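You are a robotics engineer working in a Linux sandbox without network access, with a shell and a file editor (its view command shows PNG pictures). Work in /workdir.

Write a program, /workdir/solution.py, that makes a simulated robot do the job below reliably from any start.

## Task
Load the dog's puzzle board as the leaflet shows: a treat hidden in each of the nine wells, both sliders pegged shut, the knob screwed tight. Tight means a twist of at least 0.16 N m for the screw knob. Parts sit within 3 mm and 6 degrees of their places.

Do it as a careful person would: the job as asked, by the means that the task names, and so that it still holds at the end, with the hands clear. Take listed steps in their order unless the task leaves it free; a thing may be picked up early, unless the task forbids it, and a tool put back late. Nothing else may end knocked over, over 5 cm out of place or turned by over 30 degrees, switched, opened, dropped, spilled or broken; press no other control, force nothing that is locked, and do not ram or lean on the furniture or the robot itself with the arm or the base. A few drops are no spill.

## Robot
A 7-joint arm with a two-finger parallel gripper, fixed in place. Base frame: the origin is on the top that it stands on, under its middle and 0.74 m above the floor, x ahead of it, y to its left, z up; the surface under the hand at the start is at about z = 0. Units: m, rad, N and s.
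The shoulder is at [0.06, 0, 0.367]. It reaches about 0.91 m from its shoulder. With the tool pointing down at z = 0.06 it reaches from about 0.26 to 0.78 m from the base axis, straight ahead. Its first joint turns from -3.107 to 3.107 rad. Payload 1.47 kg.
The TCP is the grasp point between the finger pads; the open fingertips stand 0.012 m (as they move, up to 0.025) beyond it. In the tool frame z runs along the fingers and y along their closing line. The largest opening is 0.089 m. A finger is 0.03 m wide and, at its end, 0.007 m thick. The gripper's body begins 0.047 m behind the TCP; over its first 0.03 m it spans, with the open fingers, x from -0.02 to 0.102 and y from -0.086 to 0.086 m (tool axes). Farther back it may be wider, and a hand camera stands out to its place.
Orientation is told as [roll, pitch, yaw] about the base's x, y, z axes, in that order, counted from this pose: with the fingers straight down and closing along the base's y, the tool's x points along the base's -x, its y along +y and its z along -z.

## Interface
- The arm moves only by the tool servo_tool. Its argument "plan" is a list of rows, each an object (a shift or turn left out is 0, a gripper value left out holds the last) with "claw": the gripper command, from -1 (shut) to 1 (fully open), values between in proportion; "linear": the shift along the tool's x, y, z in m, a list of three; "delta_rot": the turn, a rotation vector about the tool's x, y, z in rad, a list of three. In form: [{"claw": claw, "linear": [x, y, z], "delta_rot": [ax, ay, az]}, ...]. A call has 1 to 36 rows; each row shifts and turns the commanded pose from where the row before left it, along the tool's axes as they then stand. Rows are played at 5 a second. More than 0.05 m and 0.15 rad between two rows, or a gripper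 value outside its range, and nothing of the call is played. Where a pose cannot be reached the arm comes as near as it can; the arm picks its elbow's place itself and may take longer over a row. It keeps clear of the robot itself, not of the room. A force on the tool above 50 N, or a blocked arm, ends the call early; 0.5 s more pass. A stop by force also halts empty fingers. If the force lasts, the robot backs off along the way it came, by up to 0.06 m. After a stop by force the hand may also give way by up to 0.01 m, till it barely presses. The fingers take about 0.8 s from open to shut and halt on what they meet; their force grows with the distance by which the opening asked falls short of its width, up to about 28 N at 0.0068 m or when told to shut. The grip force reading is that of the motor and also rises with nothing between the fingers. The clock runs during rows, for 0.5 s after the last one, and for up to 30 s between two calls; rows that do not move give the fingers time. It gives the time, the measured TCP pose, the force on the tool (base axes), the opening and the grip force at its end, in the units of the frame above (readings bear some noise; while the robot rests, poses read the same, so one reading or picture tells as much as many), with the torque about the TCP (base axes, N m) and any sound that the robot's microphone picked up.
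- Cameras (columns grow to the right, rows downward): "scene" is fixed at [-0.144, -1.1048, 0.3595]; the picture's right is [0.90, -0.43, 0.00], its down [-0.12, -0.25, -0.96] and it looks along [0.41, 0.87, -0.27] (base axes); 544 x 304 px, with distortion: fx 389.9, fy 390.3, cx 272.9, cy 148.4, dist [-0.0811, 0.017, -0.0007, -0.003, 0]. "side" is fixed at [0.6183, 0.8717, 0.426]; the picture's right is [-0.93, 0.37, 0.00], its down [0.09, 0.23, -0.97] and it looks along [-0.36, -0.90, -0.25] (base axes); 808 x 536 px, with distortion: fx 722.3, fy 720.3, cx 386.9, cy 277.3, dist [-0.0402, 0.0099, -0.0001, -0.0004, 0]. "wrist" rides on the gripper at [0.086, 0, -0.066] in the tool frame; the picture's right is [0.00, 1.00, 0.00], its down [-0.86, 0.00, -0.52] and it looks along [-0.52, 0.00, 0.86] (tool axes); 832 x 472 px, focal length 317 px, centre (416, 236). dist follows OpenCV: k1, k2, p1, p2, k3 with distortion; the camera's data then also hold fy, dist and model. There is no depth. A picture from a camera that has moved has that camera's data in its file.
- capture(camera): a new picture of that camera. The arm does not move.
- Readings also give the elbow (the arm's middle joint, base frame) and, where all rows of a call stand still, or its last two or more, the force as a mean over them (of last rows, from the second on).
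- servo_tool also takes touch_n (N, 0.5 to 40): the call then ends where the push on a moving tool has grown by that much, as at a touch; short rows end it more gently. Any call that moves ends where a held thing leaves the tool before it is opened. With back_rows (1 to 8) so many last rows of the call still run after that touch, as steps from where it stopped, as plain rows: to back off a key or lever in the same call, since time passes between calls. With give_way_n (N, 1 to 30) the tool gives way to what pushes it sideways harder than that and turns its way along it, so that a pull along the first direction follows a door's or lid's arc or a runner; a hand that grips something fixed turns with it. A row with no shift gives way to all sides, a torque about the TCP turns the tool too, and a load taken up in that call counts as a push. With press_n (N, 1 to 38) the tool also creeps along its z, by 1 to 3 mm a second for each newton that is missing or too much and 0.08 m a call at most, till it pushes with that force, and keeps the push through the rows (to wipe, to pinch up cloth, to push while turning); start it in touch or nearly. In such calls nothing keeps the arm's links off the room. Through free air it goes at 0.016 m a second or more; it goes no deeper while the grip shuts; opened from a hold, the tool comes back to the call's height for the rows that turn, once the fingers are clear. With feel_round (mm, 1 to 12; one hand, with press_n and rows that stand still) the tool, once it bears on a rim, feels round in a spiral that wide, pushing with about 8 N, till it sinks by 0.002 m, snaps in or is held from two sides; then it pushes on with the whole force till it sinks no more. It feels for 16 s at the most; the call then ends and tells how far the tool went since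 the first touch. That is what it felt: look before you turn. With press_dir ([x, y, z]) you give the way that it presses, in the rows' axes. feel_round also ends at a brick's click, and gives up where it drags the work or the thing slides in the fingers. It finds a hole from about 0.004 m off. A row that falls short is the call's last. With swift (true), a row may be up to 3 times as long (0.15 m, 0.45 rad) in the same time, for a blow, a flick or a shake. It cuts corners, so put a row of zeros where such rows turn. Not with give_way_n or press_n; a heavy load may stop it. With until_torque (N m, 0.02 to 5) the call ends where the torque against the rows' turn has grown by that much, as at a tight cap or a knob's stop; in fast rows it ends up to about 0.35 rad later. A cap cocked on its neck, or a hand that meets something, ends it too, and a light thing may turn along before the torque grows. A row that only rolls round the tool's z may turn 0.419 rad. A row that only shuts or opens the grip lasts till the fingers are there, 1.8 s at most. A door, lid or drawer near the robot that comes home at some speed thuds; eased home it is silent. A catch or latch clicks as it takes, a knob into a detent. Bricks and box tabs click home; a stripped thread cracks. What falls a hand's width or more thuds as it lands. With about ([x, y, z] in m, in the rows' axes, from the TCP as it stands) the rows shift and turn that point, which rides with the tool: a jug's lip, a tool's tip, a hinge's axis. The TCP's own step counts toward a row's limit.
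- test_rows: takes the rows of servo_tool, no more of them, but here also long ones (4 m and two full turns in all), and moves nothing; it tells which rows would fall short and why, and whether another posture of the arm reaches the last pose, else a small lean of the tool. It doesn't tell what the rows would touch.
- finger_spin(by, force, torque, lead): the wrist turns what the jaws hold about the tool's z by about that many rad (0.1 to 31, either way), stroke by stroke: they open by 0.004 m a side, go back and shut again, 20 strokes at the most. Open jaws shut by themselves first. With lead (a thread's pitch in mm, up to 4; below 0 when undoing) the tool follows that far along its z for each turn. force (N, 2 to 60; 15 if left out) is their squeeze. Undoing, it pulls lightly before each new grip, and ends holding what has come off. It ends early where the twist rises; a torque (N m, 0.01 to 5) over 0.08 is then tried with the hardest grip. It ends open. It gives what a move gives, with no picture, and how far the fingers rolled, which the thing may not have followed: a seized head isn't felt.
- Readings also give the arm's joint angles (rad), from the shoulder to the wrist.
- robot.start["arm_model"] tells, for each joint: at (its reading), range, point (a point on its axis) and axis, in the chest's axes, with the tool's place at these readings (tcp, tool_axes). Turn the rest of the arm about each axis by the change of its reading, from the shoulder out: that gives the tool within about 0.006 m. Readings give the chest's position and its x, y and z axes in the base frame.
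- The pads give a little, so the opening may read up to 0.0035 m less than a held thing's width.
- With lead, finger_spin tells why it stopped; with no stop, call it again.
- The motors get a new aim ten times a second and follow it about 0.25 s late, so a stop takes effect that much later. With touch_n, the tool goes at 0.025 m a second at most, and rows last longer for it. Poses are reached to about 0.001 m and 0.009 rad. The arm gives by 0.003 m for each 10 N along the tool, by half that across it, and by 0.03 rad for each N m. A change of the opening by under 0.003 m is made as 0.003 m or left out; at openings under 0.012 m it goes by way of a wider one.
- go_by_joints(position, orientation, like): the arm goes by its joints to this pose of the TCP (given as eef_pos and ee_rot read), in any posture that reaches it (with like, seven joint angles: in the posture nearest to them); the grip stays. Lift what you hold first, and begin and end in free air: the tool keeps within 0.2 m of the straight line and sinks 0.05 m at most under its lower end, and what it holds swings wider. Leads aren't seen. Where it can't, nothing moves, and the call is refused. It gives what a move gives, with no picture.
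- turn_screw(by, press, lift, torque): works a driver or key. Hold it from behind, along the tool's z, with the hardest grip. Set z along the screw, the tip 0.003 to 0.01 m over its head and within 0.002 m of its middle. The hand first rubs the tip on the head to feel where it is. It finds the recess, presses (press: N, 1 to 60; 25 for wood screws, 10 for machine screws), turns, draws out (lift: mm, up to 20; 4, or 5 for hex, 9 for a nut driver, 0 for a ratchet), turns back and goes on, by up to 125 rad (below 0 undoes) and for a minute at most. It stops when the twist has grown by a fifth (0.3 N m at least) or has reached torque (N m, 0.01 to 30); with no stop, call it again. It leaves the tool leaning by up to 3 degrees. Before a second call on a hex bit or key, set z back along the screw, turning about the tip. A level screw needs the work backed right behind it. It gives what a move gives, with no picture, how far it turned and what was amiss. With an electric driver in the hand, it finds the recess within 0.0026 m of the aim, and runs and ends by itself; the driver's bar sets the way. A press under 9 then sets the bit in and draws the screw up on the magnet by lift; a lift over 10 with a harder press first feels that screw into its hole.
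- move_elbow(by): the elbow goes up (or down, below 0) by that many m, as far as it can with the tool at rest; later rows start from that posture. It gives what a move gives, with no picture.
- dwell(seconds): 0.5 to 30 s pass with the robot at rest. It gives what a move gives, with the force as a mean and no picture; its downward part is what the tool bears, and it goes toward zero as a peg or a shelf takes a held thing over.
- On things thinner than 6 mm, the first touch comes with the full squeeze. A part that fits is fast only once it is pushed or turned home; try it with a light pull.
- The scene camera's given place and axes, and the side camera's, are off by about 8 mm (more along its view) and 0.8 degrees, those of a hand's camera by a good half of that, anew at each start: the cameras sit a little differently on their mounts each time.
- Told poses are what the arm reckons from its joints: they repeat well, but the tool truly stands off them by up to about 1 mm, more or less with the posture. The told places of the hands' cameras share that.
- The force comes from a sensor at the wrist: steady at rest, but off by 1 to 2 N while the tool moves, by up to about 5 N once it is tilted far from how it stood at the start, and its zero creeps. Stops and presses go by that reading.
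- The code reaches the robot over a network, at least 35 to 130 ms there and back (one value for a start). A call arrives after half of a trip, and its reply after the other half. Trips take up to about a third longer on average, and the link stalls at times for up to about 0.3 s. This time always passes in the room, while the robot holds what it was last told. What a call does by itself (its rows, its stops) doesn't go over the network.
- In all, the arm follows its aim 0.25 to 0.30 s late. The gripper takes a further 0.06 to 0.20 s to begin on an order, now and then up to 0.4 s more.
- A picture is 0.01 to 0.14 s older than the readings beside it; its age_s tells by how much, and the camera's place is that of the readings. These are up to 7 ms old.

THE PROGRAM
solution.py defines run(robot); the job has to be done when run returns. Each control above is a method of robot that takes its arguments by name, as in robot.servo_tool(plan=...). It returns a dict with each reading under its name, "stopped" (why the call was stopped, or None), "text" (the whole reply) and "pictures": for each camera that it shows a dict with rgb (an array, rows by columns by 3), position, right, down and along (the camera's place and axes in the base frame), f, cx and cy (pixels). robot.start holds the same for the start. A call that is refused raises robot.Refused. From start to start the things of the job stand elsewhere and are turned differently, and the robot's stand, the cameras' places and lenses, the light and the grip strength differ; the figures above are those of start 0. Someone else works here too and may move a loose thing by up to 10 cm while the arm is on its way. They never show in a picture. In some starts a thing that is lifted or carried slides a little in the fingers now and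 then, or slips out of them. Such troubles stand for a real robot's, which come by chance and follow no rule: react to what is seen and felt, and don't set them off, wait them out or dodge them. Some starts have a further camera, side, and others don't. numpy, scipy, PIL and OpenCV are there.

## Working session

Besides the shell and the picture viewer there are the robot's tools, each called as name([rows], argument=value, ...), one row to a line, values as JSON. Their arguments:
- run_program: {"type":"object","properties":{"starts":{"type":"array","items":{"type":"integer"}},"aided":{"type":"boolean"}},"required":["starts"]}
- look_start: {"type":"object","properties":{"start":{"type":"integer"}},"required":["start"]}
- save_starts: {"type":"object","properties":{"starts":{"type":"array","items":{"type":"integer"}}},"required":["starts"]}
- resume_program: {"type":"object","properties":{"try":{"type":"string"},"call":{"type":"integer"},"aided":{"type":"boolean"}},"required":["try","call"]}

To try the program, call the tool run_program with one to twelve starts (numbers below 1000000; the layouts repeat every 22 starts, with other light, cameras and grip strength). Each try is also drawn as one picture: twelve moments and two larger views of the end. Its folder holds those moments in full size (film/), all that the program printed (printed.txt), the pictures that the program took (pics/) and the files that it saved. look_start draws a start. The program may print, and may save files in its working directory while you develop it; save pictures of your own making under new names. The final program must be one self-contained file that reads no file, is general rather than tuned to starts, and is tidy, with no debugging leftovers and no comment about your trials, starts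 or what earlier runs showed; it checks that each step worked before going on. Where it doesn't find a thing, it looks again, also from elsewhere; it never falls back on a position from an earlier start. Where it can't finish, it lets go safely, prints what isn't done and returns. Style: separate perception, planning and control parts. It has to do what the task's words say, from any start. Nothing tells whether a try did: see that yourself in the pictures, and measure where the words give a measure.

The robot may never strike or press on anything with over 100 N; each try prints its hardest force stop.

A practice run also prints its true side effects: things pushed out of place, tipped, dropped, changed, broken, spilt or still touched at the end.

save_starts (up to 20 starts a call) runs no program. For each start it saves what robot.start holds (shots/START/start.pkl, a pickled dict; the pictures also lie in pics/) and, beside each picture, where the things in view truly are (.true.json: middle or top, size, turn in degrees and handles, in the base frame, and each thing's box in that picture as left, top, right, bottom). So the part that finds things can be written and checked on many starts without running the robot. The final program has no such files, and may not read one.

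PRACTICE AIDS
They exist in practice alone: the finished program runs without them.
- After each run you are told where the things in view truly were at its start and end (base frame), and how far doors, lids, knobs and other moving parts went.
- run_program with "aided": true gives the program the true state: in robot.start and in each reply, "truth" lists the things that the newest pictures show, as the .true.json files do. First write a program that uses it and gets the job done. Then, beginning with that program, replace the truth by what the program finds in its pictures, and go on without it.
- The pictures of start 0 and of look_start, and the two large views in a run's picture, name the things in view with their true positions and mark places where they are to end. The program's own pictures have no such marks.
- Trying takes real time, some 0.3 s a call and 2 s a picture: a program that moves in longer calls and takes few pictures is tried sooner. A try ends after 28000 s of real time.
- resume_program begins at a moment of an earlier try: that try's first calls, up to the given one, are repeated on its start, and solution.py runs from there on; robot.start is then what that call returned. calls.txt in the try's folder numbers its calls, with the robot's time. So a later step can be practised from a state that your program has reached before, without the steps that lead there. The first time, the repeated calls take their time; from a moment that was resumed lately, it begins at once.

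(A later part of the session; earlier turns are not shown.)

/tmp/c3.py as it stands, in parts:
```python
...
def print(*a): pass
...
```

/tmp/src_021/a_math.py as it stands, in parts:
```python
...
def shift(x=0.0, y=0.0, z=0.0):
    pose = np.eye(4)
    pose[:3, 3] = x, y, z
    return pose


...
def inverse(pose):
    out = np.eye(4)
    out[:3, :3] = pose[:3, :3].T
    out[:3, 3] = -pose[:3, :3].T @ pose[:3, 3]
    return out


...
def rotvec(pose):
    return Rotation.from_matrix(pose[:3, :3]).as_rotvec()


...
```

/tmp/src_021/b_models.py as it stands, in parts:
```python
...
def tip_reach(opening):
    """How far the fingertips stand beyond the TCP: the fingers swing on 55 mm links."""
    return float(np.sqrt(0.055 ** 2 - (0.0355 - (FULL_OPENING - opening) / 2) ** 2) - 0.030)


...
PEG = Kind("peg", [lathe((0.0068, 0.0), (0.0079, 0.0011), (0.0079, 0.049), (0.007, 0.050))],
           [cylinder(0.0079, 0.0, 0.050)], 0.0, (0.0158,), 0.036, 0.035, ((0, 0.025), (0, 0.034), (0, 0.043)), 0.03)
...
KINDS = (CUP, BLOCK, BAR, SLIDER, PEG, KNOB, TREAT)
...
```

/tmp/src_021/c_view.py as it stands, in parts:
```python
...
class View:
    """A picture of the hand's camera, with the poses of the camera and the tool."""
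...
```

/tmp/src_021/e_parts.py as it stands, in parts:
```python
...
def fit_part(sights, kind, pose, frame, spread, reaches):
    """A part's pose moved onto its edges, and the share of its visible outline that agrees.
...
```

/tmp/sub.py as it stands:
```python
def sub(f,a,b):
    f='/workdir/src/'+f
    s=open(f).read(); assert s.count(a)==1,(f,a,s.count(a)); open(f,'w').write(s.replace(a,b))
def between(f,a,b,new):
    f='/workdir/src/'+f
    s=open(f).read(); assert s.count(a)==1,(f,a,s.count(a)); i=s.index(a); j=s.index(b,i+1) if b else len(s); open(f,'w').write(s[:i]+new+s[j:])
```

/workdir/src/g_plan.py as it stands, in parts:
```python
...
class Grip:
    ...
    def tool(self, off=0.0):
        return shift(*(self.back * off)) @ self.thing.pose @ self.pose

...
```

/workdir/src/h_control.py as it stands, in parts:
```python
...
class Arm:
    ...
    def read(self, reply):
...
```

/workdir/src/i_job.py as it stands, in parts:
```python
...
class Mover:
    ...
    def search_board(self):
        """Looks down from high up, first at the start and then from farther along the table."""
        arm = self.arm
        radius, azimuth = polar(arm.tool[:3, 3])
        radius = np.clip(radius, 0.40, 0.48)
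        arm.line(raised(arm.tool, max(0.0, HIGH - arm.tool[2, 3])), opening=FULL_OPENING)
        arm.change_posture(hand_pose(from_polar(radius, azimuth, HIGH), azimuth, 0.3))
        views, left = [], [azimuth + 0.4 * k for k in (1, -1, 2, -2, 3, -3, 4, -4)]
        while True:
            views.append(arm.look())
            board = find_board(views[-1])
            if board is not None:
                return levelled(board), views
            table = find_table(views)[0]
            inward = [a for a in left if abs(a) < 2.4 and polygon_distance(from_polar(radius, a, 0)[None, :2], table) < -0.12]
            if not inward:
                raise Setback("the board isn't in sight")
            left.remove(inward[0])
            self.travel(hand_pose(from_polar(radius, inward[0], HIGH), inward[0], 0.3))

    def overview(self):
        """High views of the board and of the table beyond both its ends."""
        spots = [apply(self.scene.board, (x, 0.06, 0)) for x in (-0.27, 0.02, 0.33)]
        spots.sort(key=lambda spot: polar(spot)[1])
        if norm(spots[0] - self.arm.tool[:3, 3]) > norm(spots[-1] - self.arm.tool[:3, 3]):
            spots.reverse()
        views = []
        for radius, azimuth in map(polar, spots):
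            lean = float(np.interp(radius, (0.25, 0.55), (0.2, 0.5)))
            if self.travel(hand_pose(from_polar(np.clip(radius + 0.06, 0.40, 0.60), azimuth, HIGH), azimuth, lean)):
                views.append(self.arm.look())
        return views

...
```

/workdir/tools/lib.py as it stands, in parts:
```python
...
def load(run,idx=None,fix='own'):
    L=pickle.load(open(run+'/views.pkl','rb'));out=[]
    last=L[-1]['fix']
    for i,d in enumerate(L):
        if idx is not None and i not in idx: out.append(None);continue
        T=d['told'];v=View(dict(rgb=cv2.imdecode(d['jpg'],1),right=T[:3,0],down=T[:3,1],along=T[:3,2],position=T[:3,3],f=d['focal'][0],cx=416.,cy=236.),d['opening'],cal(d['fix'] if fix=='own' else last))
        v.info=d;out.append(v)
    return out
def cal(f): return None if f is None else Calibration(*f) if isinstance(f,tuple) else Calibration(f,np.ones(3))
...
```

```bash
cd /workdir && python - <<'E'
exec(open('/tmp/sub.py').read())
sub('i_job.py',"radius = np.clip(radius, 0.40, 0.48)","radius = np.clip(radius, 0.44, 0.48)")
sub('i_job.py',"np.clip(radius + 0.06, 0.40, 0.60)","np.clip(radius + 0.06, 0.44, 0.60)")
E
cat > /tmp/h1.py <<'E'
exec(open('/workdir/tools/lib.py').read())
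np.set_printoptions(precision=1)
out=[]
for r in sorted(glob.glob('/workdir/runs/021_*')):
    L=pickle.load(open(r+'/views.pkl','rb'))
    for i,d in enumerate(L):
        st=d['state']
        if not st or not st['load'] or d['fix'] is None: continue
        out.append(dict(run=r[-3:],i=i,told=d['told'],jpg=d['jpg'],focal=d['focal'],opening=d['opening'],fix=d['fix'],load=st['load'],truth=d['truth'],call=d['call']))
    del L
pickle.dump(out,open('/tmp/held.pkl','wb')); print(len(out))
E
python /tmp/h1.py
cat > /tmp/h2.py <<'E'
exec(open('/workdir/tools/lib.py').read())
np.set_printoptions(precision=1)
H=pickle.load(open('/tmp/held.pkl','rb'))
def view_of(d):
    T=d['told'];return View(dict(rgb=cv2.imdecode(d['jpg'],1),right=T[:3,0],down=T[:3,1],along=T[:3,2],position=T[:3,3],f=d['focal'][0],cx=416.,cy=236.),d['opening'],cal(d['fix']))
if __name__=='__main__':
  rows=[]
  for d in H:
    view=view_of(d); kind,held=KINDS[d['load'][0]],d['load'][1]
    frame = view.tool @ shift(z=tip_reach(view.opening) - 0.006)
    pose, sights = view.tool @ held, [(view, view.fingers)]
    firm, a = fit_part(sights, kind, pose, frame, (0.001, 0.0006, 0.0004, 0.002, 0.004, 0.03), (6, 3, 2))
    slid, b = fit_part(sights, kind, pose, frame, (0.002, 0.0006, 0.005, 0.005, 0.1, 0.1), (20, 12, 6, 3, 2))
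    R=view.tool[:3,:3].T
    rows.append((kind.name,b-a,'%s p%d %s firm %.2f %s | slid %.2f %s %s'%(d['run'],d['i'],kind.name,a,R@(firm-pose)[:3,3]*1e3,b,R@(slid-pose)[:3,3]*1e3,np.degrees(rotvec(inverse(view.tool)@slid@inverse(pose)@view.tool)))))
  for k in KINDS:
    rs=sorted((r for r in rows if r[0]==k.name),key=lambda r:-r[1])
    print(k.name,len(rs)); [print('  ',r[2]) for r in rs[:12 if k is PEG else 7]]
E
python /tmp/h2.py
```

```text
263
cup 39
   124 p64 cup firm 0.30 [ 2.4 -0.4  0. ] | slid 0.97 [10.1  0.  -0.6] [-0.  13.2  0.8]
   130 p70 cup firm 0.12 [-0.8  0.1 -0.1] | slid 0.78 [-12.5  -0.2   1. ] [  0.  -15.1   0.9]
   130 p69 cup firm 0.54 [ 1.9 -0.2  0.4] | slid 0.95 [-0.7 -0.2  5.5] [ 0.  -2.3 -0.4]
   124 p68 cup firm 0.79 [-0.2  0.1  0.1] | slid 0.98 [-1.   0.1  1.2] [-0.  -1.6 -1. ]
   130 p63 cup firm 0.86 [-0.  -0.3  0.2] | slid 1.00 [-1.  -0.4  1.3] [ 0.  -2.4 -0.9]
   124 p73 cup firm 0.84 [0.6 0.2 0.1] | slid 0.97 [-0.1  0.3  1.2] [-0.1 -1.4 -1.5]
   131 p70 cup firm 0.84 [0.2 0.2 0.4] | slid 0.97 [-0.8  0.2  1.7] [-0.  -1.4 -0.9]
block 24
   123 p59 block firm 0.88 [-0.5 -0.   0. ] | slid 0.99 [ 0.6  0.3 -1. ] [0.  1.7 0.2]
   131 p61 block firm 0.87 [-0.3 -0.2 -0.1] | slid 0.96 [ 1.2  0.2 -1.2] [-0.   2.1 -0.1]
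   120 p57 block firm 0.91 [-0.1  0.1 -0.1] | slid 0.99 [ 1.2 -0.1 -1.4] [-0.   2.1 -0. ]
   124 p58 block firm 0.92 [ 0.2 -0.2  0.1] | slid 1.00 [ 1.6  0.1 -0.8] [0.  3.6 0.2]
   130 p60 block firm 0.92 [-0.1  0.1 -0.3] | slid 0.99 [ 1.  -0.2 -1.4] [0.  1.1 0.1]
   114 p59 block firm 0.92 [-0.3 -0.2 -0. ] | slid 0.99 [ 0.9  0.1 -1.2] [-0.   1.8 -0. ]
   114 p56 block firm 0.91 [ 0.2 -0.1 -0.3] | slid 0.98 [ 1.5  0.1 -1.6] [-0.   1.6 -0. ]
bar 13
   123 p52 bar firm 0.68 [1.1 0.1 0.9] | slid 0.90 [0.8 0.1 2.2] [ 0.   0.2 -0.1]
   114 p49 bar firm 0.93 [0.1 0.  0.2] | slid 0.97 [-0.3  0.   0.6] [ 0.1 -0.3 -0. ]
   130 p49 bar firm 0.91 [-1.1 -0.3 -0.6] | slid 0.95 [-1.  -0.3 -1.1] [ 0.  -0.4 -0.1]
   120 p50 bar firm 0.90 [-0.  -0.1  0.1] | slid 0.93 [-0.1 -0.1  0.3] [ 0.  -0.2  0.1]
   118 p57 bar firm 0.94 [ 0.2 -0.   0.1] | slid 0.96 [ 0.2 -0.   0.2] [ 0.  -0.1 -0.1]
   129 p49 bar firm 0.95 [-0.1  0.2  0.1] | slid 0.97 [-0.1  0.2  0.2] [-0. -0.  0.]
   112 p55 bar firm 0.96 [ 0.1 -0.   0.1] | slid 0.98 [-0.  -0.1  0.3] [ 0.1 -0.   0.3]
slider 27
   124 p40 slider firm 0.68 [ 0.5 -0.4 -0.1] | slid 0.87 [-1.1 -1.  -2.8] [ 0.1 -1.7 -0. ]
   118 p48 slider firm 0.92 [-0.3  0.   0.4] | slid 0.95 [-1.1  0.   0.9] [-0.  -1.8  0.1]
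   123 p43 slider firm 0.93 [-0.1  0.2  0.4] | slid 0.96 [0.2 0.2 1.1] [-0.   2.6 -0. ]
   129 p37 slider firm 0.95 [-0.6  0.2  0.2] | slid 0.97 [-0.3  0.2  0.9] [ 0.   2.6 -0.1]
   123 p39 slider firm 0.82 [-0.   0.   0.1] | slid 0.84 [-0.1  0.1  0.5] [-0.1  0.4 -5.7]
   111 p41 slider firm 0.77 [-0.4 -0.   0.1] | slid 0.79 [-1.5  0.1  1.7] [-0.  -0.7 -0.1]
   110 p41 slider firm 0.98 [ 0.5 -0.1  0.5] | slid 0.99 [-0.2 -0.2  1.1] [ 0.  -1.1 -0. ]
peg 34
   117 p51 peg firm 0.24 [ 1.  -0.1  0.1] | slid 1.00 [ 5.4 -0.4 -1.2] [0.  7.5 2.1]
   117 p76 peg firm 0.29 [0.3 0.3 0.1] | slid 0.98 [-9.3  0.3 -0.6] [ -0.1 -12.6  -3.3]
   117 p58 peg firm 0.56 [-1.5 -0.1 -0.2] | slid 0.98 [-5.5 -0.1 -2.1] [-0.  -7.8 -2.5]
   117 p50 peg firm 0.58 [ 0.3  0.  -0.1] | slid 0.93 [ 6.6 -0.5 -0.2] [0.  6.5 1.5]
   117 p49 peg firm 0.64 [ 0.9 -0.   0.3] | slid 0.95 [-0.2  0.   1.6] [ 0.  -1.   0.9]
   117 p75 peg firm 0.75 [ 1.9 -0.1  0.1] | slid 0.98 [ 0.9 -0.1  1.8] [ 0.  -1.7 -0.2]
   117 p64 peg firm 0.88 [-0.5 -0.2 -0.1] | slid 0.94 [-0.6 -0.2 -0. ] [ 0.  -0.5  1.5]
   112 p49 peg firm 0.84 [-0.3 -0.5  0.2] | slid 0.89 [-0.8 -0.8  0.8] [ 0.1 -0.  -4.9]
   123 p49 peg firm 0.90 [-0.4 -0.7  0.3] | slid 0.95 [-1.  -0.8  1.2] [ 0.1  0.  -5.4]
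   112 p52 peg firm 0.84 [ 0.3 -0.5  0.1] | slid 0.88 [-0.2 -0.6  1. ] [ 0.1  0.7 -0.3]
   120 p44 peg firm 0.96 [0.1 0.1 0.1] | slid 1.00 [-0.2  0.1  0.6] [-0.   0.4  1.2]
   110 p47 peg firm 0.80 [ 0.3 -0.4  0.4] | slid 0.82 [-0.8 -0.3  1.3] [ 0.  -0.5  0.9]
knob 17
   117 p85 knob firm 0.78 [-0.6 -0.1  0.8] | slid 1.00 [-1.3 -0.2  2.1] [0.  2.4 0.4]
   117 p87 knob firm 0.46 [ 1.1 -0.1  0.5] | slid 0.53 [ 1.5 -0.2  0.3] [-0.  -6.1  0.3]
   120 p53 knob firm 0.93 [-0.3  0.1  0.4] | slid 0.98 [-0.2  0.   0.5] [-0.   1.6 -0.1]
   117 p88 knob firm 0.52 [-0.2 -0.1  0.1] | slid 0.53 [-0.6 -0.1  0.4] [ 0.  -0.1  0.9]
   110 p53 knob firm 1.00 [-0.5 -0.1  0.6] | slid 1.00 [-1.1 -0.2  1.5] [0.  1.2 0.7]
   110 p55 knob firm 1.00 [-0.1 -0.1  0.6] | slid 1.00 [-0.6 -0.1  1.3] [-0.   1.  -0.4]
   111 p65 knob firm 1.00 [-0.6  0.   0.3] | slid 1.00 [-0.9 -0.   0.7] [ 0.   0.4 -1.2]
treat 109
   117 p14 treat firm 0.40 [ 1.  -0.   0.4] | slid 0.92 [-1.5 -0.   3.1] [ 0.  -2.3 -0.6]
   110 p13 treat firm 0.50 [-0.3  0.   0.1] | slid 0.96 [-1.3  0.   1.2] [0.  5.8 0.3]
   110 p35 treat firm 0.54 [0.  0.  0.2] | slid 0.96 [-1.  -0.   2.1] [ 0.   5.2 -0.2]
   131 p28 treat firm 0.58 [-0.4  0.   0.2] | slid 0.92 [-0.4 -0.   0.2] [ 0.   5.1 -0.5]
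   110 p16 treat firm 0.72 [-0.  -0.2  0.3] | slid 1.00 [-1.5  0.   2.2] [-0.   3.6  0.5]
   131 p19 treat firm 0.69 [ 0.1 -0.2  0.3] | slid 0.88 [-1.9 -0.   2. ] [ 0.   0.3 -0.1]
   117 p10 treat firm 0.65 [-0.   0.1  0.2] | slid 0.84 [-1.1 -0.   1.4] [ 0.   1.3 -0.5]
```

```bash
cd /workdir && wc -l src/*.py && cat src/a_math.py src/b_models.py
```

```text
   131 src/a_math.py
   202 src/b_models.py
   173 src/c_view.py
   211 src/d_board.py
   276 src/e_parts.py
   154 src/f_scene.py
   515 src/g_plan.py
    98 src/h_control.py
   679 src/i_job.py
  2439 total
"""Loads the dog's treat puzzle in the order that its leaflet shows.

Parts of this file: geometry, models, perception, planning, control, the job.
Poses are 4 x 4 matrices in the base frame; units are m, rad and N.
"""
import contextlib
import itertools
from collections import Counter
from dataclasses import dataclass, replace

import cv2
import numpy as np
from scipy.ndimage import map_coordinates
from scipy.spatial.transform import Rotation


class Setback(Exception):
    """A step went wrong in a way that another attempt may mend."""


# =============================================================================
# Geometry
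# =============================================================================

UP = np.array([0.0, 0.0, 1.0])
HEADINGS = np.arange(24) * np.pi / 12


def shift(x=0.0, y=0.0, z=0.0):
    pose = np.eye(4)
    pose[:3, 3] = x, y, z
    return pose


def turn(x=0.0, y=0.0, z=0.0):
    pose = np.eye(4)
    pose[:3, :3] = cv2.Rodrigues(np.array([x, y, z], float))[0]
    return pose


def flat_pose(x, y, z, yaw):
    return shift(x, y, z) @ turn(z=yaw)


def motion(x):
    """A pose from three shifts and a rotation vector."""
    return shift(*x[:3]) @ turn(*x[3:])


def inverse(pose):
    out = np.eye(4)
    out[:3, :3] = pose[:3, :3].T
    out[:3, 3] = -pose[:3, :3].T @ pose[:3, 3]
    return out


def apply(pose, points):
    return np.asarray(points) @ pose[:3, :3].T + pose[:3, 3]


def rotvec(pose):
    return Rotation.from_matrix(pose[:3, :3]).as_rotvec()


def yaw_of(pose):
    return float(np.arctan2(pose[1, 0], pose[0, 0]))


def levelled(pose, z=0.0):
    return flat_pose(pose[0, 3], pose[1, 3], z, yaw_of(pose))


def tilt_of(pose):
    """The angle between the pose's z axis and straight up."""
    return float(np.arccos(np.clip(pose[2, 2], -1, 1)))


def wrap(angle, period=2 * np.pi):
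    return (angle + period / 2) % period - period / 2


def norm(vector):
    return float(np.linalg.norm(vector))


def unit(vectors):
    return vectors / (np.linalg.norm(vectors, axis=-1, keepdims=True) + 1e-9)


def gap(a, b):
    """The level distance between two poses."""
    return norm(a[:2, 3] - b[:2, 3])


def ring(radius, z, count=36):
    angles = np.arange(count) * 2 * np.pi / count
    return np.c_[radius * np.cos(angles), radius * np.sin(angles), np.full(count, z)]


def lathe(*profile):
    """The corners of a convex turned body, from (radius, z) pairs."""
    return np.vstack([ring(radius, z) for radius, z in profile])


def cuboid(xs, ys, zs):
    return np.array(list(itertools.product(xs, ys, zs)), float)


def bevelled_box(half_x, half_y, height, bevel):
    """The corners of a box that stands on z = 0 and has its edges broken."""
    cuts = bevel * (1 - np.eye(3))
    return np.vstack([cuboid((cx - half_x, half_x - cx), (cy - half_y, half_y - cy), (cz, height - cz))
                      for cx, cy, cz in cuts])


def box_distance(points, low, high):
    """Signed distance from points to a box with its edges along the axes."""
    out = np.maximum(np.asarray(low) - points, points - np.asarray(high))
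    return np.linalg.norm(np.maximum(out, 0), axis=-1) + np.minimum(out.max(axis=-1), 0)


def robust_fit(residuals, start, scale, spread, rounds=4):
    """Gauss-Newton with Cauchy weights; spread is each unknown's prior deviation from zero."""
    x, spread = np.array(start, float), np.asarray(spread, float)
    for _ in range(rounds):
        r = residuals(x)
        jac = np.stack([(residuals(x + 1e-5 * e) - r) / 1e-5 for e in np.eye(len(x))], axis=1)
        weight = 1 / (1 + (r / scale) ** 2)
        normal = jac.T @ (jac * weight[:, None]) + np.diag(spread ** -2)
        x -= np.linalg.solve(normal, jac.T @ (weight * r) + x / spread ** 2)
    return x


# =============================================================================
# Models: the robot's hand, the board and the parts
# =============================================================================

WORK_AREA = ((-0.35, 1.0), (-0.95, 0.95))
CAMERA_MOUNT = shift(0.0863, 0, -0.0665) @ turn(y=-0.5433) @ turn(z=np.pi / 2)
FULL_OPENING = 0.0889


def tip_reach(opening):
    """How far the fingertips stand beyond the TCP: the fingers swing on 55 mm links."""
    return float(np.sqrt(0.055 ** 2 - (0.0355 - (FULL_OPENING - opening) / 2) ** 2) - 0.030)


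def finger_hulls(opening):
    """The fingers as the camera sees them, as convex bodies in the tool frame."""
    inner, tip, hulls = opening / 2, tip_reach(opening), []
    for s in (-1, 1):
        def slab(half_x, near, far, front, back):
            return cuboid((-half_x, half_x), (s * (inner + near), s * (inner + far)), (tip - front, tip - back))

        hulls += [slab(0.015, 0, 0.007, 0.0005, 0.045), slab(0.015, 0.005, 0.0105, 0.014, 0.055),
                  np.vstack([slab(0.02, 0.004, 0.018, 0.034, 0.065),
                             cuboid((-0.015, 0.015), (s * 0.02, s * (inner + 0.046)), (tip - 0.075,))])]
    return hulls


BOARD_HALF = (0.160, 0.105)
BOARD_TOP = 0.037
WOOD_COLOUR = np.array([1.22, 1.0, 0.735])
MIDDLE_WELLS = ((-0.036, -0.004), (0.036, -0.004))
CUP_SEATS = ((-0.064, 0.066), (0.0, 0.066), (0.064, 0.066))
POCKETS = ((-0.045, -0.068), (0.045, -0.068))
CHANNELS = (-0.126, 0.126)
CHANNEL_ENDS = (-0.0569, 0.0529)
CHANNEL_FLOOR, POCKET_FLOOR, CUP_FLOOR = 0.027, 0.029, 0.026
RAIL_TOP = 0.0398
POST = (0.0, -0.004)
POST_TOP = 0.062
THREAD_LENGTH, THREAD_PITCH = 0.0075, 0.00125
WELL_RADIUS = 0.0143

LEAFLET_HALF_WIDTH, LEAFLET_LENGTH, LEAFLET_LEAN = 0.210, 0.302, 0.52


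@dataclass
class Prism:
    """An obstacle: a box along its pose's z axis, its upright edges rounded by corner."""
    pose: np.ndarray
    half_x: float
    half_y: float
    bottom: float
    top: float
    corner: float = 0.0

    def distance(self, points):
        local = (points - self.pose[:3, 3]) @ self.pose[:3, :3]
        dx = np.abs(local[..., 0]) - self.half_x + self.corner
        dy = np.abs(local[..., 1]) - self.half_y + self.corner
        side = np.hypot(np.maximum(dx, 0), np.maximum(dy, 0)) + np.minimum(np.maximum(dx, dy), 0) - self.corner
        dz = np.maximum(self.bottom - local[..., 2], local[..., 2] - self.top)
        return np.hypot(np.maximum(side, 0), np.maximum(dz, 0)) + np.minimum(np.maximum(side, dz), 0)

    def at(self, pose):
        return Prism(pose @ self.pose, self.half_x, self.half_y, self.bottom, self.top, self.corner)

    def corners(self):
        if self.corner:
            return apply(self.pose, lathe((self.half_x, self.bottom), (self.half_x, self.top)))
        return apply(self.pose, cuboid((-self.half_x, self.half_x), (-self.half_y, self.half_y), (self.bottom, self.top)))


def cylinder(radius, bottom, top, x=0.0, y=0.0):
    return Prism(shift(x, y), radius, radius, bottom, top, radius)


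SHOULDER = np.array([0.06, 0.0, 0.367])
TABLE = Prism(np.eye(4), 3.0, 3.0, -1.0, 0.0)
ROBOT_PLATE = Prism(shift(-0.02, 0.045), 0.155, 0.176, 0.066, 0.099)
ROBOT_FOOT = cylinder(0.12, 0.0, 0.07)
ROBOT_COLUMN = cylinder(0.065, 0.10, 0.30, *SHOULDER[:2])
BOARD_SLAB = Prism(np.eye(4), *BOARD_HALF, 0.0, BOARD_TOP)
RAILS = [Prism(shift(x + side * 0.022, 0.032), 0.006, 0.026, BOARD_TOP, RAIL_TOP) for x in CHANNELS for side in (-1, 1)]
BOARD_BODY = [BOARD_SLAB, cylinder(0.004, BOARD_TOP, POST_TOP, *POST)] + RAILS
LEAFLET_BODY = Prism(turn(x=-LEAFLET_LEAN) @ shift(y=0.04), LEAFLET_HALF_WIDTH + 0.008, 0.046, -0.01, LEAFLET_LENGTH + 0.008)


@dataclass(eq=False)
class Kind:
    """A sort of part. Its frame has the origin under its middle as it stands upright."""
    name: str
    hulls: list
    bodies: list
    period: float  # the turn about z after which it looks the same; 0 for a round part
    widths: tuple  # what the jaws close on: one value if that is round, else along y and along x
    tips: float  # the height of the fingertips in a grip
    lowest_tip: float  # no corner of a leaning finger may go lower
    pinches: tuple  # where else it may be held, as (along the jaws' width, height)
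    steady: float  # the tilt from which it surely drops back upright
    bore: float = 0.0
    base: tuple = ()  # for a part with a handle: the width of the rest, and where that may be held

    @property
    def corners(self):
        return np.vstack(self.hulls)

    @property
    def height(self):
        return self.corners[:, 2].max()

    def at(self, pose):
        return [apply(pose, hull) for hull in self.hulls]


def upright_box(half_x, half_y, height):
    return Prism(np.eye(4), half_x, half_y, 0.0, height)


TREAT = Kind("treat", [bevelled_box(0.008, 0.008, 0.016, 0.0017)], [upright_box(0.008, 0.008, 0.016)],
             np.pi / 2, (0.016, 0.016), 0.0085, 0.002, ((0, 0.009), (0, 0.012), (0, 0.0135)), 0.3)
SLIDER = Kind("slider", [bevelled_box(0.0205, 0.0205, 0.0085, 0.0009), lathe((0.008, 0.0085), (0.008, 0.030), (0.007, 0.031))],
              [upright_box(0.0205, 0.0205, 0.0085), cylinder(0.008, 0.0, 0.031)], np.pi / 2, (0.016,), 0.016, 0.0155,
              ((0, 0.021), (0, 0.026)), 0.7, base=(0.041, ((-0.013, 0.004), (0, 0.004), (0.013, 0.004))))
PEG = Kind("peg", [lathe((0.0068, 0.0), (0.0079, 0.0011), (0.0079, 0.049), (0.007, 0.050))],
           [cylinder(0.0079, 0.0, 0.050)], 0.0, (0.0158,), 0.036, 0.035, ((0, 0.025), (0, 0.034), (0, 0.043)), 0.03)
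BAR = Kind("bar", [bevelled_box(0.055, 0.018, 0.012, 0.0012)], [upright_box(0.055, 0.018, 0.012)],
           np.pi, (0.036, None), 0.004, 0.0025, tuple((x, 0.007) for x in (0, -0.03, 0.03, -0.047, 0.047)), 0.5, 0.0047)
KNOB = Kind("knob", [lathe((0.0147, 0.0055), (0.0147, 0.0153)), lathe((0.008, 0.0), (0.008, 0.0055))],
            [cylinder(0.0147, 0.0, 0.0153)], 0.0, (0.0294,), 0.0055, 0.003, ((0, 0.0105),), 0.25)
BLOCK = Kind("block", [bevelled_box(0.0305, 0.0175, 0.026, 0.0012)], [upright_box(0.0305, 0.0175, 0.026)],
             np.pi, (0.035, 0.061), 0.012, 0.0105, ((0, 0.006), (0, 0.013), (0, 0.020)), 0.5)
CUP = Kind("cup", [lathe((0.020, 0.0), (0.0219, 0.0019), (0.0219, 0.024), (0.019, 0.028)),
                   lathe((0.008, 0.028), (0.008, 0.048))],
           [cylinder(0.0219, 0.0, 0.028), cylinder(0.008, 0.0, 0.048)], 0.0, (0.016,), 0.032, 0.030,
           ((0, 0.039), (0, 0.044)), 0.55, base=(0.0438, ((0, 0.008), (0, 0.013), (0, 0.019))))
KINDS = (CUP, BLOCK, BAR, SLIDER, PEG, KNOB, TREAT)
TRAY_FLOOR = 0.004


@dataclass(eq=False)
class Thing:
    """A loose part, with the view that last showed it and the number of failed attempts to take it."""
    kind: Kind
    pose: np.ndarray
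    seen_in: object = None
    misses: int = 0
    stray: bool = False  # it doesn't simply stand on the table, so one view can't place it
    sightings: int = 1


@dataclass(eq=False)
class Seat:
    """A part's place, in the board's frame. It goes in at the height rim and comes to rest at floor."""
    name: str
    kind: Kind
    x: float
    y: float
    rim: float
    floor: float
    keyed: bool = False  # the part has to be turned as the board is
    slide: float = 0.0  # how far along y from its place the part goes in

    def home(self):
        return shift(self.x, self.y, self.floor)

    def entry(self, z):
        return shift(self.x, self.y + self.slide, z)

    def turns(self):
        """The indices into HEADINGS by which the part may be turned in its place."""
        return range(0, len(HEADINGS), int(round(self.kind.period / HEADINGS[1])) if self.keyed else 1)


SEATS = (
    [Seat("treat under a slider", TREAT, x, 0.030, CHANNEL_FLOOR, 0.008) for x in CHANNELS]
    + [Seat("treat under the bar", TREAT, x, y, BOARD_TOP, 0.018) for x, y in MIDDLE_WELLS]
    + [Seat("treat under a block", TREAT, x, y, POCKET_FLOOR, 0.010) for x, y in POCKETS]
    + [Seat("treat under a cup", TREAT, x, y, CUP_FLOOR, 0.021) for x, y in CUP_SEATS]
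    + [Seat("slider", SLIDER, x, 0.0314, BOARD_TOP, CHANNEL_FLOOR, True, -0.057) for x in CHANNELS]
    + [Seat("peg", PEG, x, -0.003, CHANNEL_FLOOR, 0.011) for x in CHANNELS]
    + [Seat("bar", BAR, *POST, POST_TOP, BOARD_TOP, True), Seat("knob", KNOB, *POST, POST_TOP, 0.049)]
    + [Seat("block", BLOCK, x, y, BOARD_TOP, POCKET_FLOOR, True) for x, y in POCKETS]
    + [Seat("cup", CUP, x, y, BOARD_TOP, CUP_FLOOR) for x, y in CUP_SEATS])
KNOB_SEAT = next(seat for seat in SEATS if seat.kind is KNOB)

RECESSES = ([cylinder(WELL_RADIUS, seat.floor, 1, seat.x, seat.y) for seat in SEATS if seat.kind is TREAT]
            + [cylinder(0.0223, CUP_FLOOR, 1, x, y) for x, y in CUP_SEATS]
            + [Prism(shift(x, y), 0.0309, 0.0179, POCKET_FLOOR, 1) for x, y in POCKETS]
            + [Prism(shift(x, np.mean(CHANNEL_ENDS)), 0.0209, np.ptp(CHANNEL_ENDS) / 2, CHANNEL_FLOOR, 1) for x in CHANNELS])


@dataclass
class CarvedBoard:
    """The board's slab as an obstacle, with its recesses left free."""
    pose: np.ndarray
    top: float = BOARD_TOP

    def distance(self, points):
        local = apply(inverse(self.pose), points)
        return np.max([BOARD_SLAB.distance(local)] + [-recess.distance(local) for recess in RECESSES], axis=0)
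```

```bash
cd /workdir && cat src/e_parts.py
```

```text
# =============================================================================
# Perception: the loose parts
# =============================================================================

def colour_of(view, kind):
    """The pixels that have this kind's colour, with the holes in their patches filled."""
    if kind not in view.masks:
        table = view.tinted((190, 235), (0.13, 0.42))
        hue, sat, val = ([np.median(c[table]) for c in (view.hue, view.sat, view.val)] if table.sum() > 3000
                         else (211, 0.29, np.percentile(view.val, 60)))
        if kind is BLOCK:
            mask = view.tinted((205, 240), (0.3, 1)) & ((view.sat - sat) / 0.13 + (view.hue - hue) / 8 > 1.2)
        elif kind is KNOB:
            mask = (view.sat < 0.15) & (view.val < 0.85 * val) | (view.sat < 0.4) & (view.val < 0.36 * val)
            mask &= ~view.fingers
        elif kind is TREAT:
            mask = view.tinted((5, 25), (0.3, 0.66), 50) | view.tinted((3, 25), (0.42, 0.78), 18) & (view.val <= 50)
        else:
            mask = view.tinted(*{CUP: ((-14, 9), (0.48, 1)), BAR: ((16, 29.5), (0.54, 1), 70),
                                 PEG: ((37.5, 64), (0.42, 1), 45), SLIDER: ((95, 165), (0.2, 1), 25)}[kind])
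        contours, _ = cv2.findContours(grown(grown(mask, -1), 1).astype(np.uint8), cv2.RETR_EXTERNAL, cv2.CHAIN_APPROX_SIMPLE)
        view.masks[kind] = cv2.drawContours(np.zeros(view.shape, np.uint8), contours, -1, 1, cv2.FILLED) > 0
    return view.masks[kind]


def admit_glare(view, hidden):
    """Lets pale orange and yellow count as a glaring bar or peg. The board, which looks alike, has to be hidden."""
    for kind, hues in ((BAR, (16, 44)), (PEG, (44, 70))):
        pale = view.tinted(hues, (0.22, 1), 170) & ~hidden
        view.masks[kind] = colour_of(view, kind) | grown(grown(pale, -2), 2)


def part_edges(view, kind, pose, reach, hidden):
    """Looks for the step from the part's colour to its surroundings along its outline and its bore."""
    points, normals = view.outline(kind.at(pose))
    rim = np.zeros(len(points), bool)
    if kind.bore:
        circle = apply(pose, ring(kind.bore, kind.height if pose[2, 2] > 0 else 0.0, 48))
        along = view.project(np.roll(circle, -1, 0)) - view.project(np.roll(circle, 1, 0))
        inward = unit(np.c_[along[:, 1], -along[:, 0]])
        inward *= np.sign(((view.project(circle).mean(0) - view.project(circle)) * inward).sum(1))[:, None]
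        points, normals, rim = np.vstack([points, circle]), np.vstack([normals, inward]), np.r_[rim, np.ones(48, bool)]
    pixels = view.project(points)
    seen = view.inside(pixels, reach + 2) & ~view.lookup(hidden, pixels) & ~view.lookup(hidden, pixels + 2 * normals)
    points, pixels, normals, rim = points[seen], pixels[seen], normals[seen], rim[seen]
    offsets = np.arange(-reach - 2.5, reach + 2.6, 0.5)
    colours = np.stack([view.profiles(view.smooth[..., c], pixels, normals, offsets) for c in range(3)])
    step = np.linalg.norm(colours[..., 2:-6] - colours[..., 6:-2], axis=0)
    member = view.profiles(colour_of(view, kind).astype(np.float32), pixels, normals, offsets)
    leaves = (member[:, :-8] - member[:, 8:] > 0.3) | rim[:, None]
    offset, strength = peak(step, offsets[4:-4], np.where(leaves, 1.0, 0.3 if reach <= 2 else 0.0))
    good = strength > 10
    return Edges(view, apply(inverse(pose), points[good]), (pixels + normals * offset[:, None])[good], normals[good],
                 int(seen.sum()))


def fit_part(sights, kind, pose, frame, spread, reaches):
    """A part's pose moved onto its edges, and the share of its visible outline that agrees.

    sights are (view, hidden pixels) pairs; spread tells how far the part may shift along and turn about frame's axes.
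    """
    local, total = inverse(frame) @ pose, np.zeros(6)
    for reach in reaches:
        found = [part_edges(view, kind, frame @ motion(total) @ local, reach, hidden) for view, hidden in sights]
        count = sum(len(edges.points) for edges in found)
        if count < 8:
            return pose, 0.0
        noise = max(1, reach / 2) * max(1, np.sqrt(count / 40))
        total = robust_fit(lambda x: np.concatenate([e.residuals(frame @ motion(x) @ local) for e in found]) / noise,
                           total, max(0.6, reach / 3) / noise, spread, 3)
    pose = frame @ motion(total) @ local
    return pose, sum(edges.support(pose, 1.3) for edges in found) / sum(edges.sought for edges in found)


def fit_resting(view, kind, pose, hidden):
    return fit_part([(view, hidden)], kind, pose, shift(*pose[:3, 3]), (0.02, 0.02, 1e-6, 1e-6, 1e-6, 0.3), (6, 3, 2))


def fit_held(view, kind, held):
    """A held part's pose in the tool's frame from where it was last, or None if it isn't seen there."""
    frame = view.tool @ shift(z=tip_reach(view.opening) - 0.006)
    pose, sights = view.tool @ held, [(view, view.fingers)]
    firm, agreement = fit_part(sights, kind, pose, frame, (0.001, 0.0006, 0.0004, 0.002, 0.004, 0.03), (6, 3, 2))
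    if agreement < 0.5 or norm((firm - pose)[:3, 3]) > 0.0022:
        slid, better = fit_part(sights, kind, pose, frame, (0.002, 0.0006, 0.005, 0.005, 0.1, 0.1), (20, 12, 6, 3, 2))
        print('   slid?', round(agreement, 2), round(better, 2))  #DBG
        if better > agreement - 0.05:
            firm, agreement = slid, better
    print('   held', kind.name, round(agreement, 2), view.tool[:3, :3].T @ (firm - pose)[:3, 3] * 1e3, np.degrees(rotvec(inverse(pose) @ firm)))  #DBG
    return inverse(view.tool) @ firm if agreement > 0.5 else None


def coverage(view, kind, pose, hidden):
    """How much of a part at this pose would be in sight, and how much of that has its colour."""
    stencil, low = view.stencil(kind.at(pose))
    shown = crop((~hidden).astype(np.uint8), low, stencil.shape[::-1]) & stencil
    coloured = grown(crop(colour_of(view, kind).astype(np.uint8), low, stencil.shape[::-1]), 1) & shown
    return shown.sum() / stencil.sum(), coloured.sum() / max(shown.sum(), 1)


def is_gone(view, thing, hidden, taken):
    """Whether a thing's place is well in sight and, but for the pixels taken by other finds, lacks its colour."""
    kind, pose = thing.kind, thing.pose
    return (view.stencil(kind.at(pose))[0].sum() > 300 and coverage(view, kind, pose, hidden)[0] > 0.7
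            and coverage(view, kind, pose, hidden | taken)[1] < 0.3)


def match_part(view, kind, evidence, pixel, floor):
    """The upright pose near a pixel whose silhouette gathers the most evidence."""
    def put(rest, pixel):
        middle = apply(rest, (0, 0, kind.height / 2))
        return shift(*(view.on_plane(pixel, floor + middle[2]) - middle)) @ rest

    def slide(rest, pixel, share):
        stencil, low = view.stencil(kind.at(put(rest, pixel)))
        size = np.array(stencil.shape[::-1])
        play = np.ceil(size * share).astype(int) + 2
        scores = cv2.matchTemplate(crop(evidence, low - play, size + 2 * play), stencil.astype(np.float32), cv2.TM_CCORR)
        pull = np.hypot(*np.meshgrid(*(np.arange(-p, p + 1) for p in play)))
        _, score, _, at = cv2.minMaxLoc(scores - 0.3 * pull)
        return score, rest, pixel + at - play

    yaws = np.arange(0, kind.period, np.pi / 20) if kind.period else [0.0]
    for share in (0.6,) + (0.2,) * 6:
        before = pixel
        _, rest, pixel = max((slide(turn(z=yaw), pixel, share) for yaw in yaws), key=lambda match: match[0])
        if norm(pixel - before) < 3:
            break
    return put(rest, slide(rest, pixel, 0.1)[2])


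def other_colours(view, kind):
    """The pixels of bright parts of other kinds, which may stand in front of one of this kind."""
    others = [colour_of(view, other) for other in (CUP, BLOCK, SLIDER, PEG) if other is not kind]
    return np.any(others, axis=0) & ~colour_of(view, kind)


def find_parts(view, kind, hidden, floor_at):
    """Poses of the upright parts of a kind in a view. floor_at(pixel, kind) gives the height of what is under one."""
    left, found = colour_of(view, kind) & ~hidden, []
    hidden = hidden | other_colours(view, kind)
    evidence = np.where(left, 1.0, np.where(hidden, -0.05, -1.0)).astype(np.float32)
    count, labels, stats, _ = cv2.connectedComponentsWithStats(left.astype(np.uint8))
    for label in 1 + np.flatnonzero(stats[1:, cv2.CC_STAT_AREA] > 30):
        patch = labels == label
        for _ in range(3):
            depth = cv2.distanceTransform(patch.astype(np.uint8), cv2.DIST_L2, 3)
            pixel = np.array(cv2.minMaxLoc(depth)[3], float)
            floor = floor_at(pixel, kind)
            area = view.stencil(kind.at(shift(*view.on_plane(pixel, floor))))[0].sum()
            if not 0.25 * area < patch.sum() < 4 * area:
                break
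            pose, agreement = fit_resting(view, kind, match_part(view, kind, evidence, pixel, floor), hidden)
            shown, coloured = coverage(view, kind, pose, hidden)
            covered = view.silhouette(kind.at(pose), 2)
            if shown > 0.55 and coloured > 0.62 and agreement > 0.6 and all(gap(pose, p) > 0.014 for p in found):
                found.append(pose)
                evidence[covered] = -0.05
            patch = grown(grown(patch & ~covered, -2), 2)
            if not patch.any():
                break
    return found


def holds_treat(view, board, seat, hidden):
    """Whether a treat is seen down in its well, with nothing of it out on the rim."""
    def within(radius, low, high):
        return view.silhouette([apply(board @ shift(seat.x, seat.y), lathe((radius, low), (radius, high)))])

    top = seat.floor + TREAT.height
    well = within(WELL_RADIUS, seat.rim, max(seat.rim, top)) & within(WELL_RADIUS, seat.floor, top)
    treat = colour_of(view, TREAT) & ~hidden
    inside, outside = (treat & well).sum(), (treat & within(0.026, seat.rim, seat.rim + 0.016) & ~grown(well, 2)).sum()
    face = within(TREAT.widths[0] / 2, top, top).sum()
    print('   well', round(inside / max(face, 1), 2), round(outside / max(face, 1), 2))  #DBG
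    return inside > 0.5 * face > 0 and outside < 0.12 * inside


def find_in_seat(view, board, seat, hidden):
    """The pose of a part that is down in its seat, a slider anywhere along its channel; None if none is seen there."""
    sunk = min(seat.rim, BOARD_TOP) - seat.floor
    hulls = [np.c_[hull[:, :2], np.maximum(hull[:, 2], min(sunk, hull[:, 2].max()))] for hull in seat.kind.hulls]
    shown, spread = replace(seat.kind, hulls=hulls), (0.003, 0.003, 1e-6, 1e-6, 1e-6, 0.1)
    view.masks[shown] = colour_of(view, seat.kind)
    starts = [board @ seat.home() @ shift(y=y) for y in np.linspace(0, seat.slide, 1 + int(abs(seat.slide) / 0.004))]
    fits = [fit_part([(view, hidden)], shown, start, start, spread, (6, 3, 2)) for start in starts]
    fits = [(pose, agreement, *coverage(view, shown, pose, hidden)) for pose, agreement in fits]
    pose, agreement, in_sight, coloured = max(fits, key=lambda fit: fit[1] + fit[3])
    print('   seat', seat.name, np.round([agreement, in_sight, coloured, np.degrees(yaw_of(inverse(starts[0]) @ pose))], 2), (inverse(starts[0]) @ pose)[:2, 3] * 1e3)  #DBG
    return pose if agreement > 0.5 and in_sight > 0.4 and coloured > 0.7 else None


# =============================================================================
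# Perception: parts that lie anyhow
# =============================================================================

def patches(view, kind, hidden, floor_at):
    """The patches of a kind's colour that are of about a part's size, each with about where that part would be."""
    mask = grown(grown(colour_of(view, kind) & ~hidden, -2), 2)
    count, labels, stats, middles = cv2.connectedComponentsWithStats(mask.astype(np.uint8))
    for label in range(1, count):
        place = view.on_plane(middles[label], floor_at(middles[label], kind) + 0.01)
        area = view.stencil(kind.at(shift(*place)))[0].sum()
        if 0.25 * area < stats[label, cv2.CC_STAT_AREA] < 3.5 * area and norm(place - view.eye) < 0.7:
            yield labels == label, place


def triangulate(views, masks):
    """The point nearest to the rays through the masks' middles."""
    rays = [unit(view.on_plane(np.argwhere(mask).mean(0)[::-1], 0) - view.eye) for view, mask in zip(views, masks)]
    across = [np.eye(3) - np.outer(ray, ray) for ray in rays]
    return np.linalg.lstsq(np.vstack(across), np.concatenate([a @ view.eye for a, view in zip(across, views)]), rcond=None)[0]


def orientations(kind):
    """Turns that come within some 15 degrees of every way in which a part may lie."""
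    spins = np.arange(0, kind.period, np.pi / 8) if kind.period else [0.0]
    for tilt in np.radians(np.arange(0, 91 if kind in (TREAT, PEG, BAR, BLOCK) else 181, 22.5)):
        for heading in np.linspace(0, 2 * np.pi, 1 + int(15 * np.sin(tilt)), endpoint=False):
            for spin in spins:
                yield turn(z=heading) @ turn(y=tilt) @ turn(z=spin - heading)


def most_upright(kind, pose, views):
    """Of the poses that look alike, the one to reckon with; a round part gets its y axis level."""
    middle = shift(z=kind.height / 2)
    flips = [np.eye(4)] + [turn(x=np.pi)] * (kind in (TREAT, PEG, BAR, BLOCK))
    flips += [turn(*axis) for axis in np.pi / 2 * np.vstack([np.eye(3)[:2], -np.eye(3)[:2]])] * (kind is TREAT)
    pose = max((pose @ middle @ flip @ inverse(middle) for flip in flips),
               key=lambda p: p[2, 2] * 0.01 + (sum(bone_shown(view, p) for view in views) if kind is BLOCK else 0))
    return pose if kind.period else pose @ turn(z=np.arctan2(pose[2, 1], pose[2, 0]))


def bone_shown(view, pose):
    """Above zero where a block's top shows its white bone, below where it is plain, 0 where it faces away."""
    shaft = apply(pose, np.linspace((-0.015, 0, BLOCK.height), (0.015, 0, BLOCK.height), 9))
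    pixels = view.project(shaft)
    if unit(view.eye - shaft[4]) @ pose[:3, 2] < 0.25:
        return 0.0
    seen = view.inside(pixels) & ~view.lookup(view.fingers, pixels)
    return float((seen * np.where(view.lookup(view.sat, pixels) < 0.25, 1, -1)).mean())


def fit_stray(kind, sights, masks, ground):
    """The pose of a part that lies anyhow on these obstacles, from its patches in several views, or None."""
    views = [view for view, _ in sights]
    centre, middle = triangulate(views, masks), shift(z=-kind.height * (0.35 if kind in (SLIDER, CUP) else 0.5))
    evidence = [np.where(mask, 1.0, np.where(hidden, -0.05, -1.0)).astype(np.float32) for mask, (_, hidden) in zip(masks, sights)]

    def overlap(pose):
        stencils = [view.stencil(kind.at(pose)) for view in views]
        return sum((crop(e, low, stencil.shape[::-1]) * stencil).sum() for e, (stencil, low) in zip(evidence, stencils))

    def refine(pose):
        pose, agreement = fit_part(sights, kind, pose, shift(*centre), (0.01,) * 3 + (0.3,) * 3, (14, 10, 6, 3, 2))
        pose = most_upright(kind, pose, views)
        share = overlap(pose) / sum(mask.sum() for mask in masks)
        return pose, agreement, share

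    def score(fit):
        pose, agreement, share = fit
        clear = min(o.distance(apply(pose, kind.corners)).min() for o in ground)
        return agreement + share - 100 * max(0, -clear - 0.002) - 30 * np.clip(clear - 0.002, 0, 0.005)

    trials = sorted((shift(*centre) @ rest @ middle for rest in orientations(kind)), key=overlap, reverse=True)
    fits = [refine(pose) for pose in trials[:14]]
    if kind is KNOB:
        knurl = shift(z=KNOB.pinches[0][1])
        fits += [refine(pose @ knurl @ turn(x=np.pi) @ inverse(knurl)) for pose, _, _ in fits[:4]]
    pose, agreement, share = best = max(fits, key=score)
    print('   stray', kind.name, pose[:3, 3], 'tilt', round(np.degrees(tilt_of(pose))), np.round([agreement, share, score(best)], 2))  #DBG
    if agreement < 0.45 or share < 0.5:
        return None
    return levelled(pose, pose[2, 3]) if tilt_of(pose) < 0.06 else pose
```

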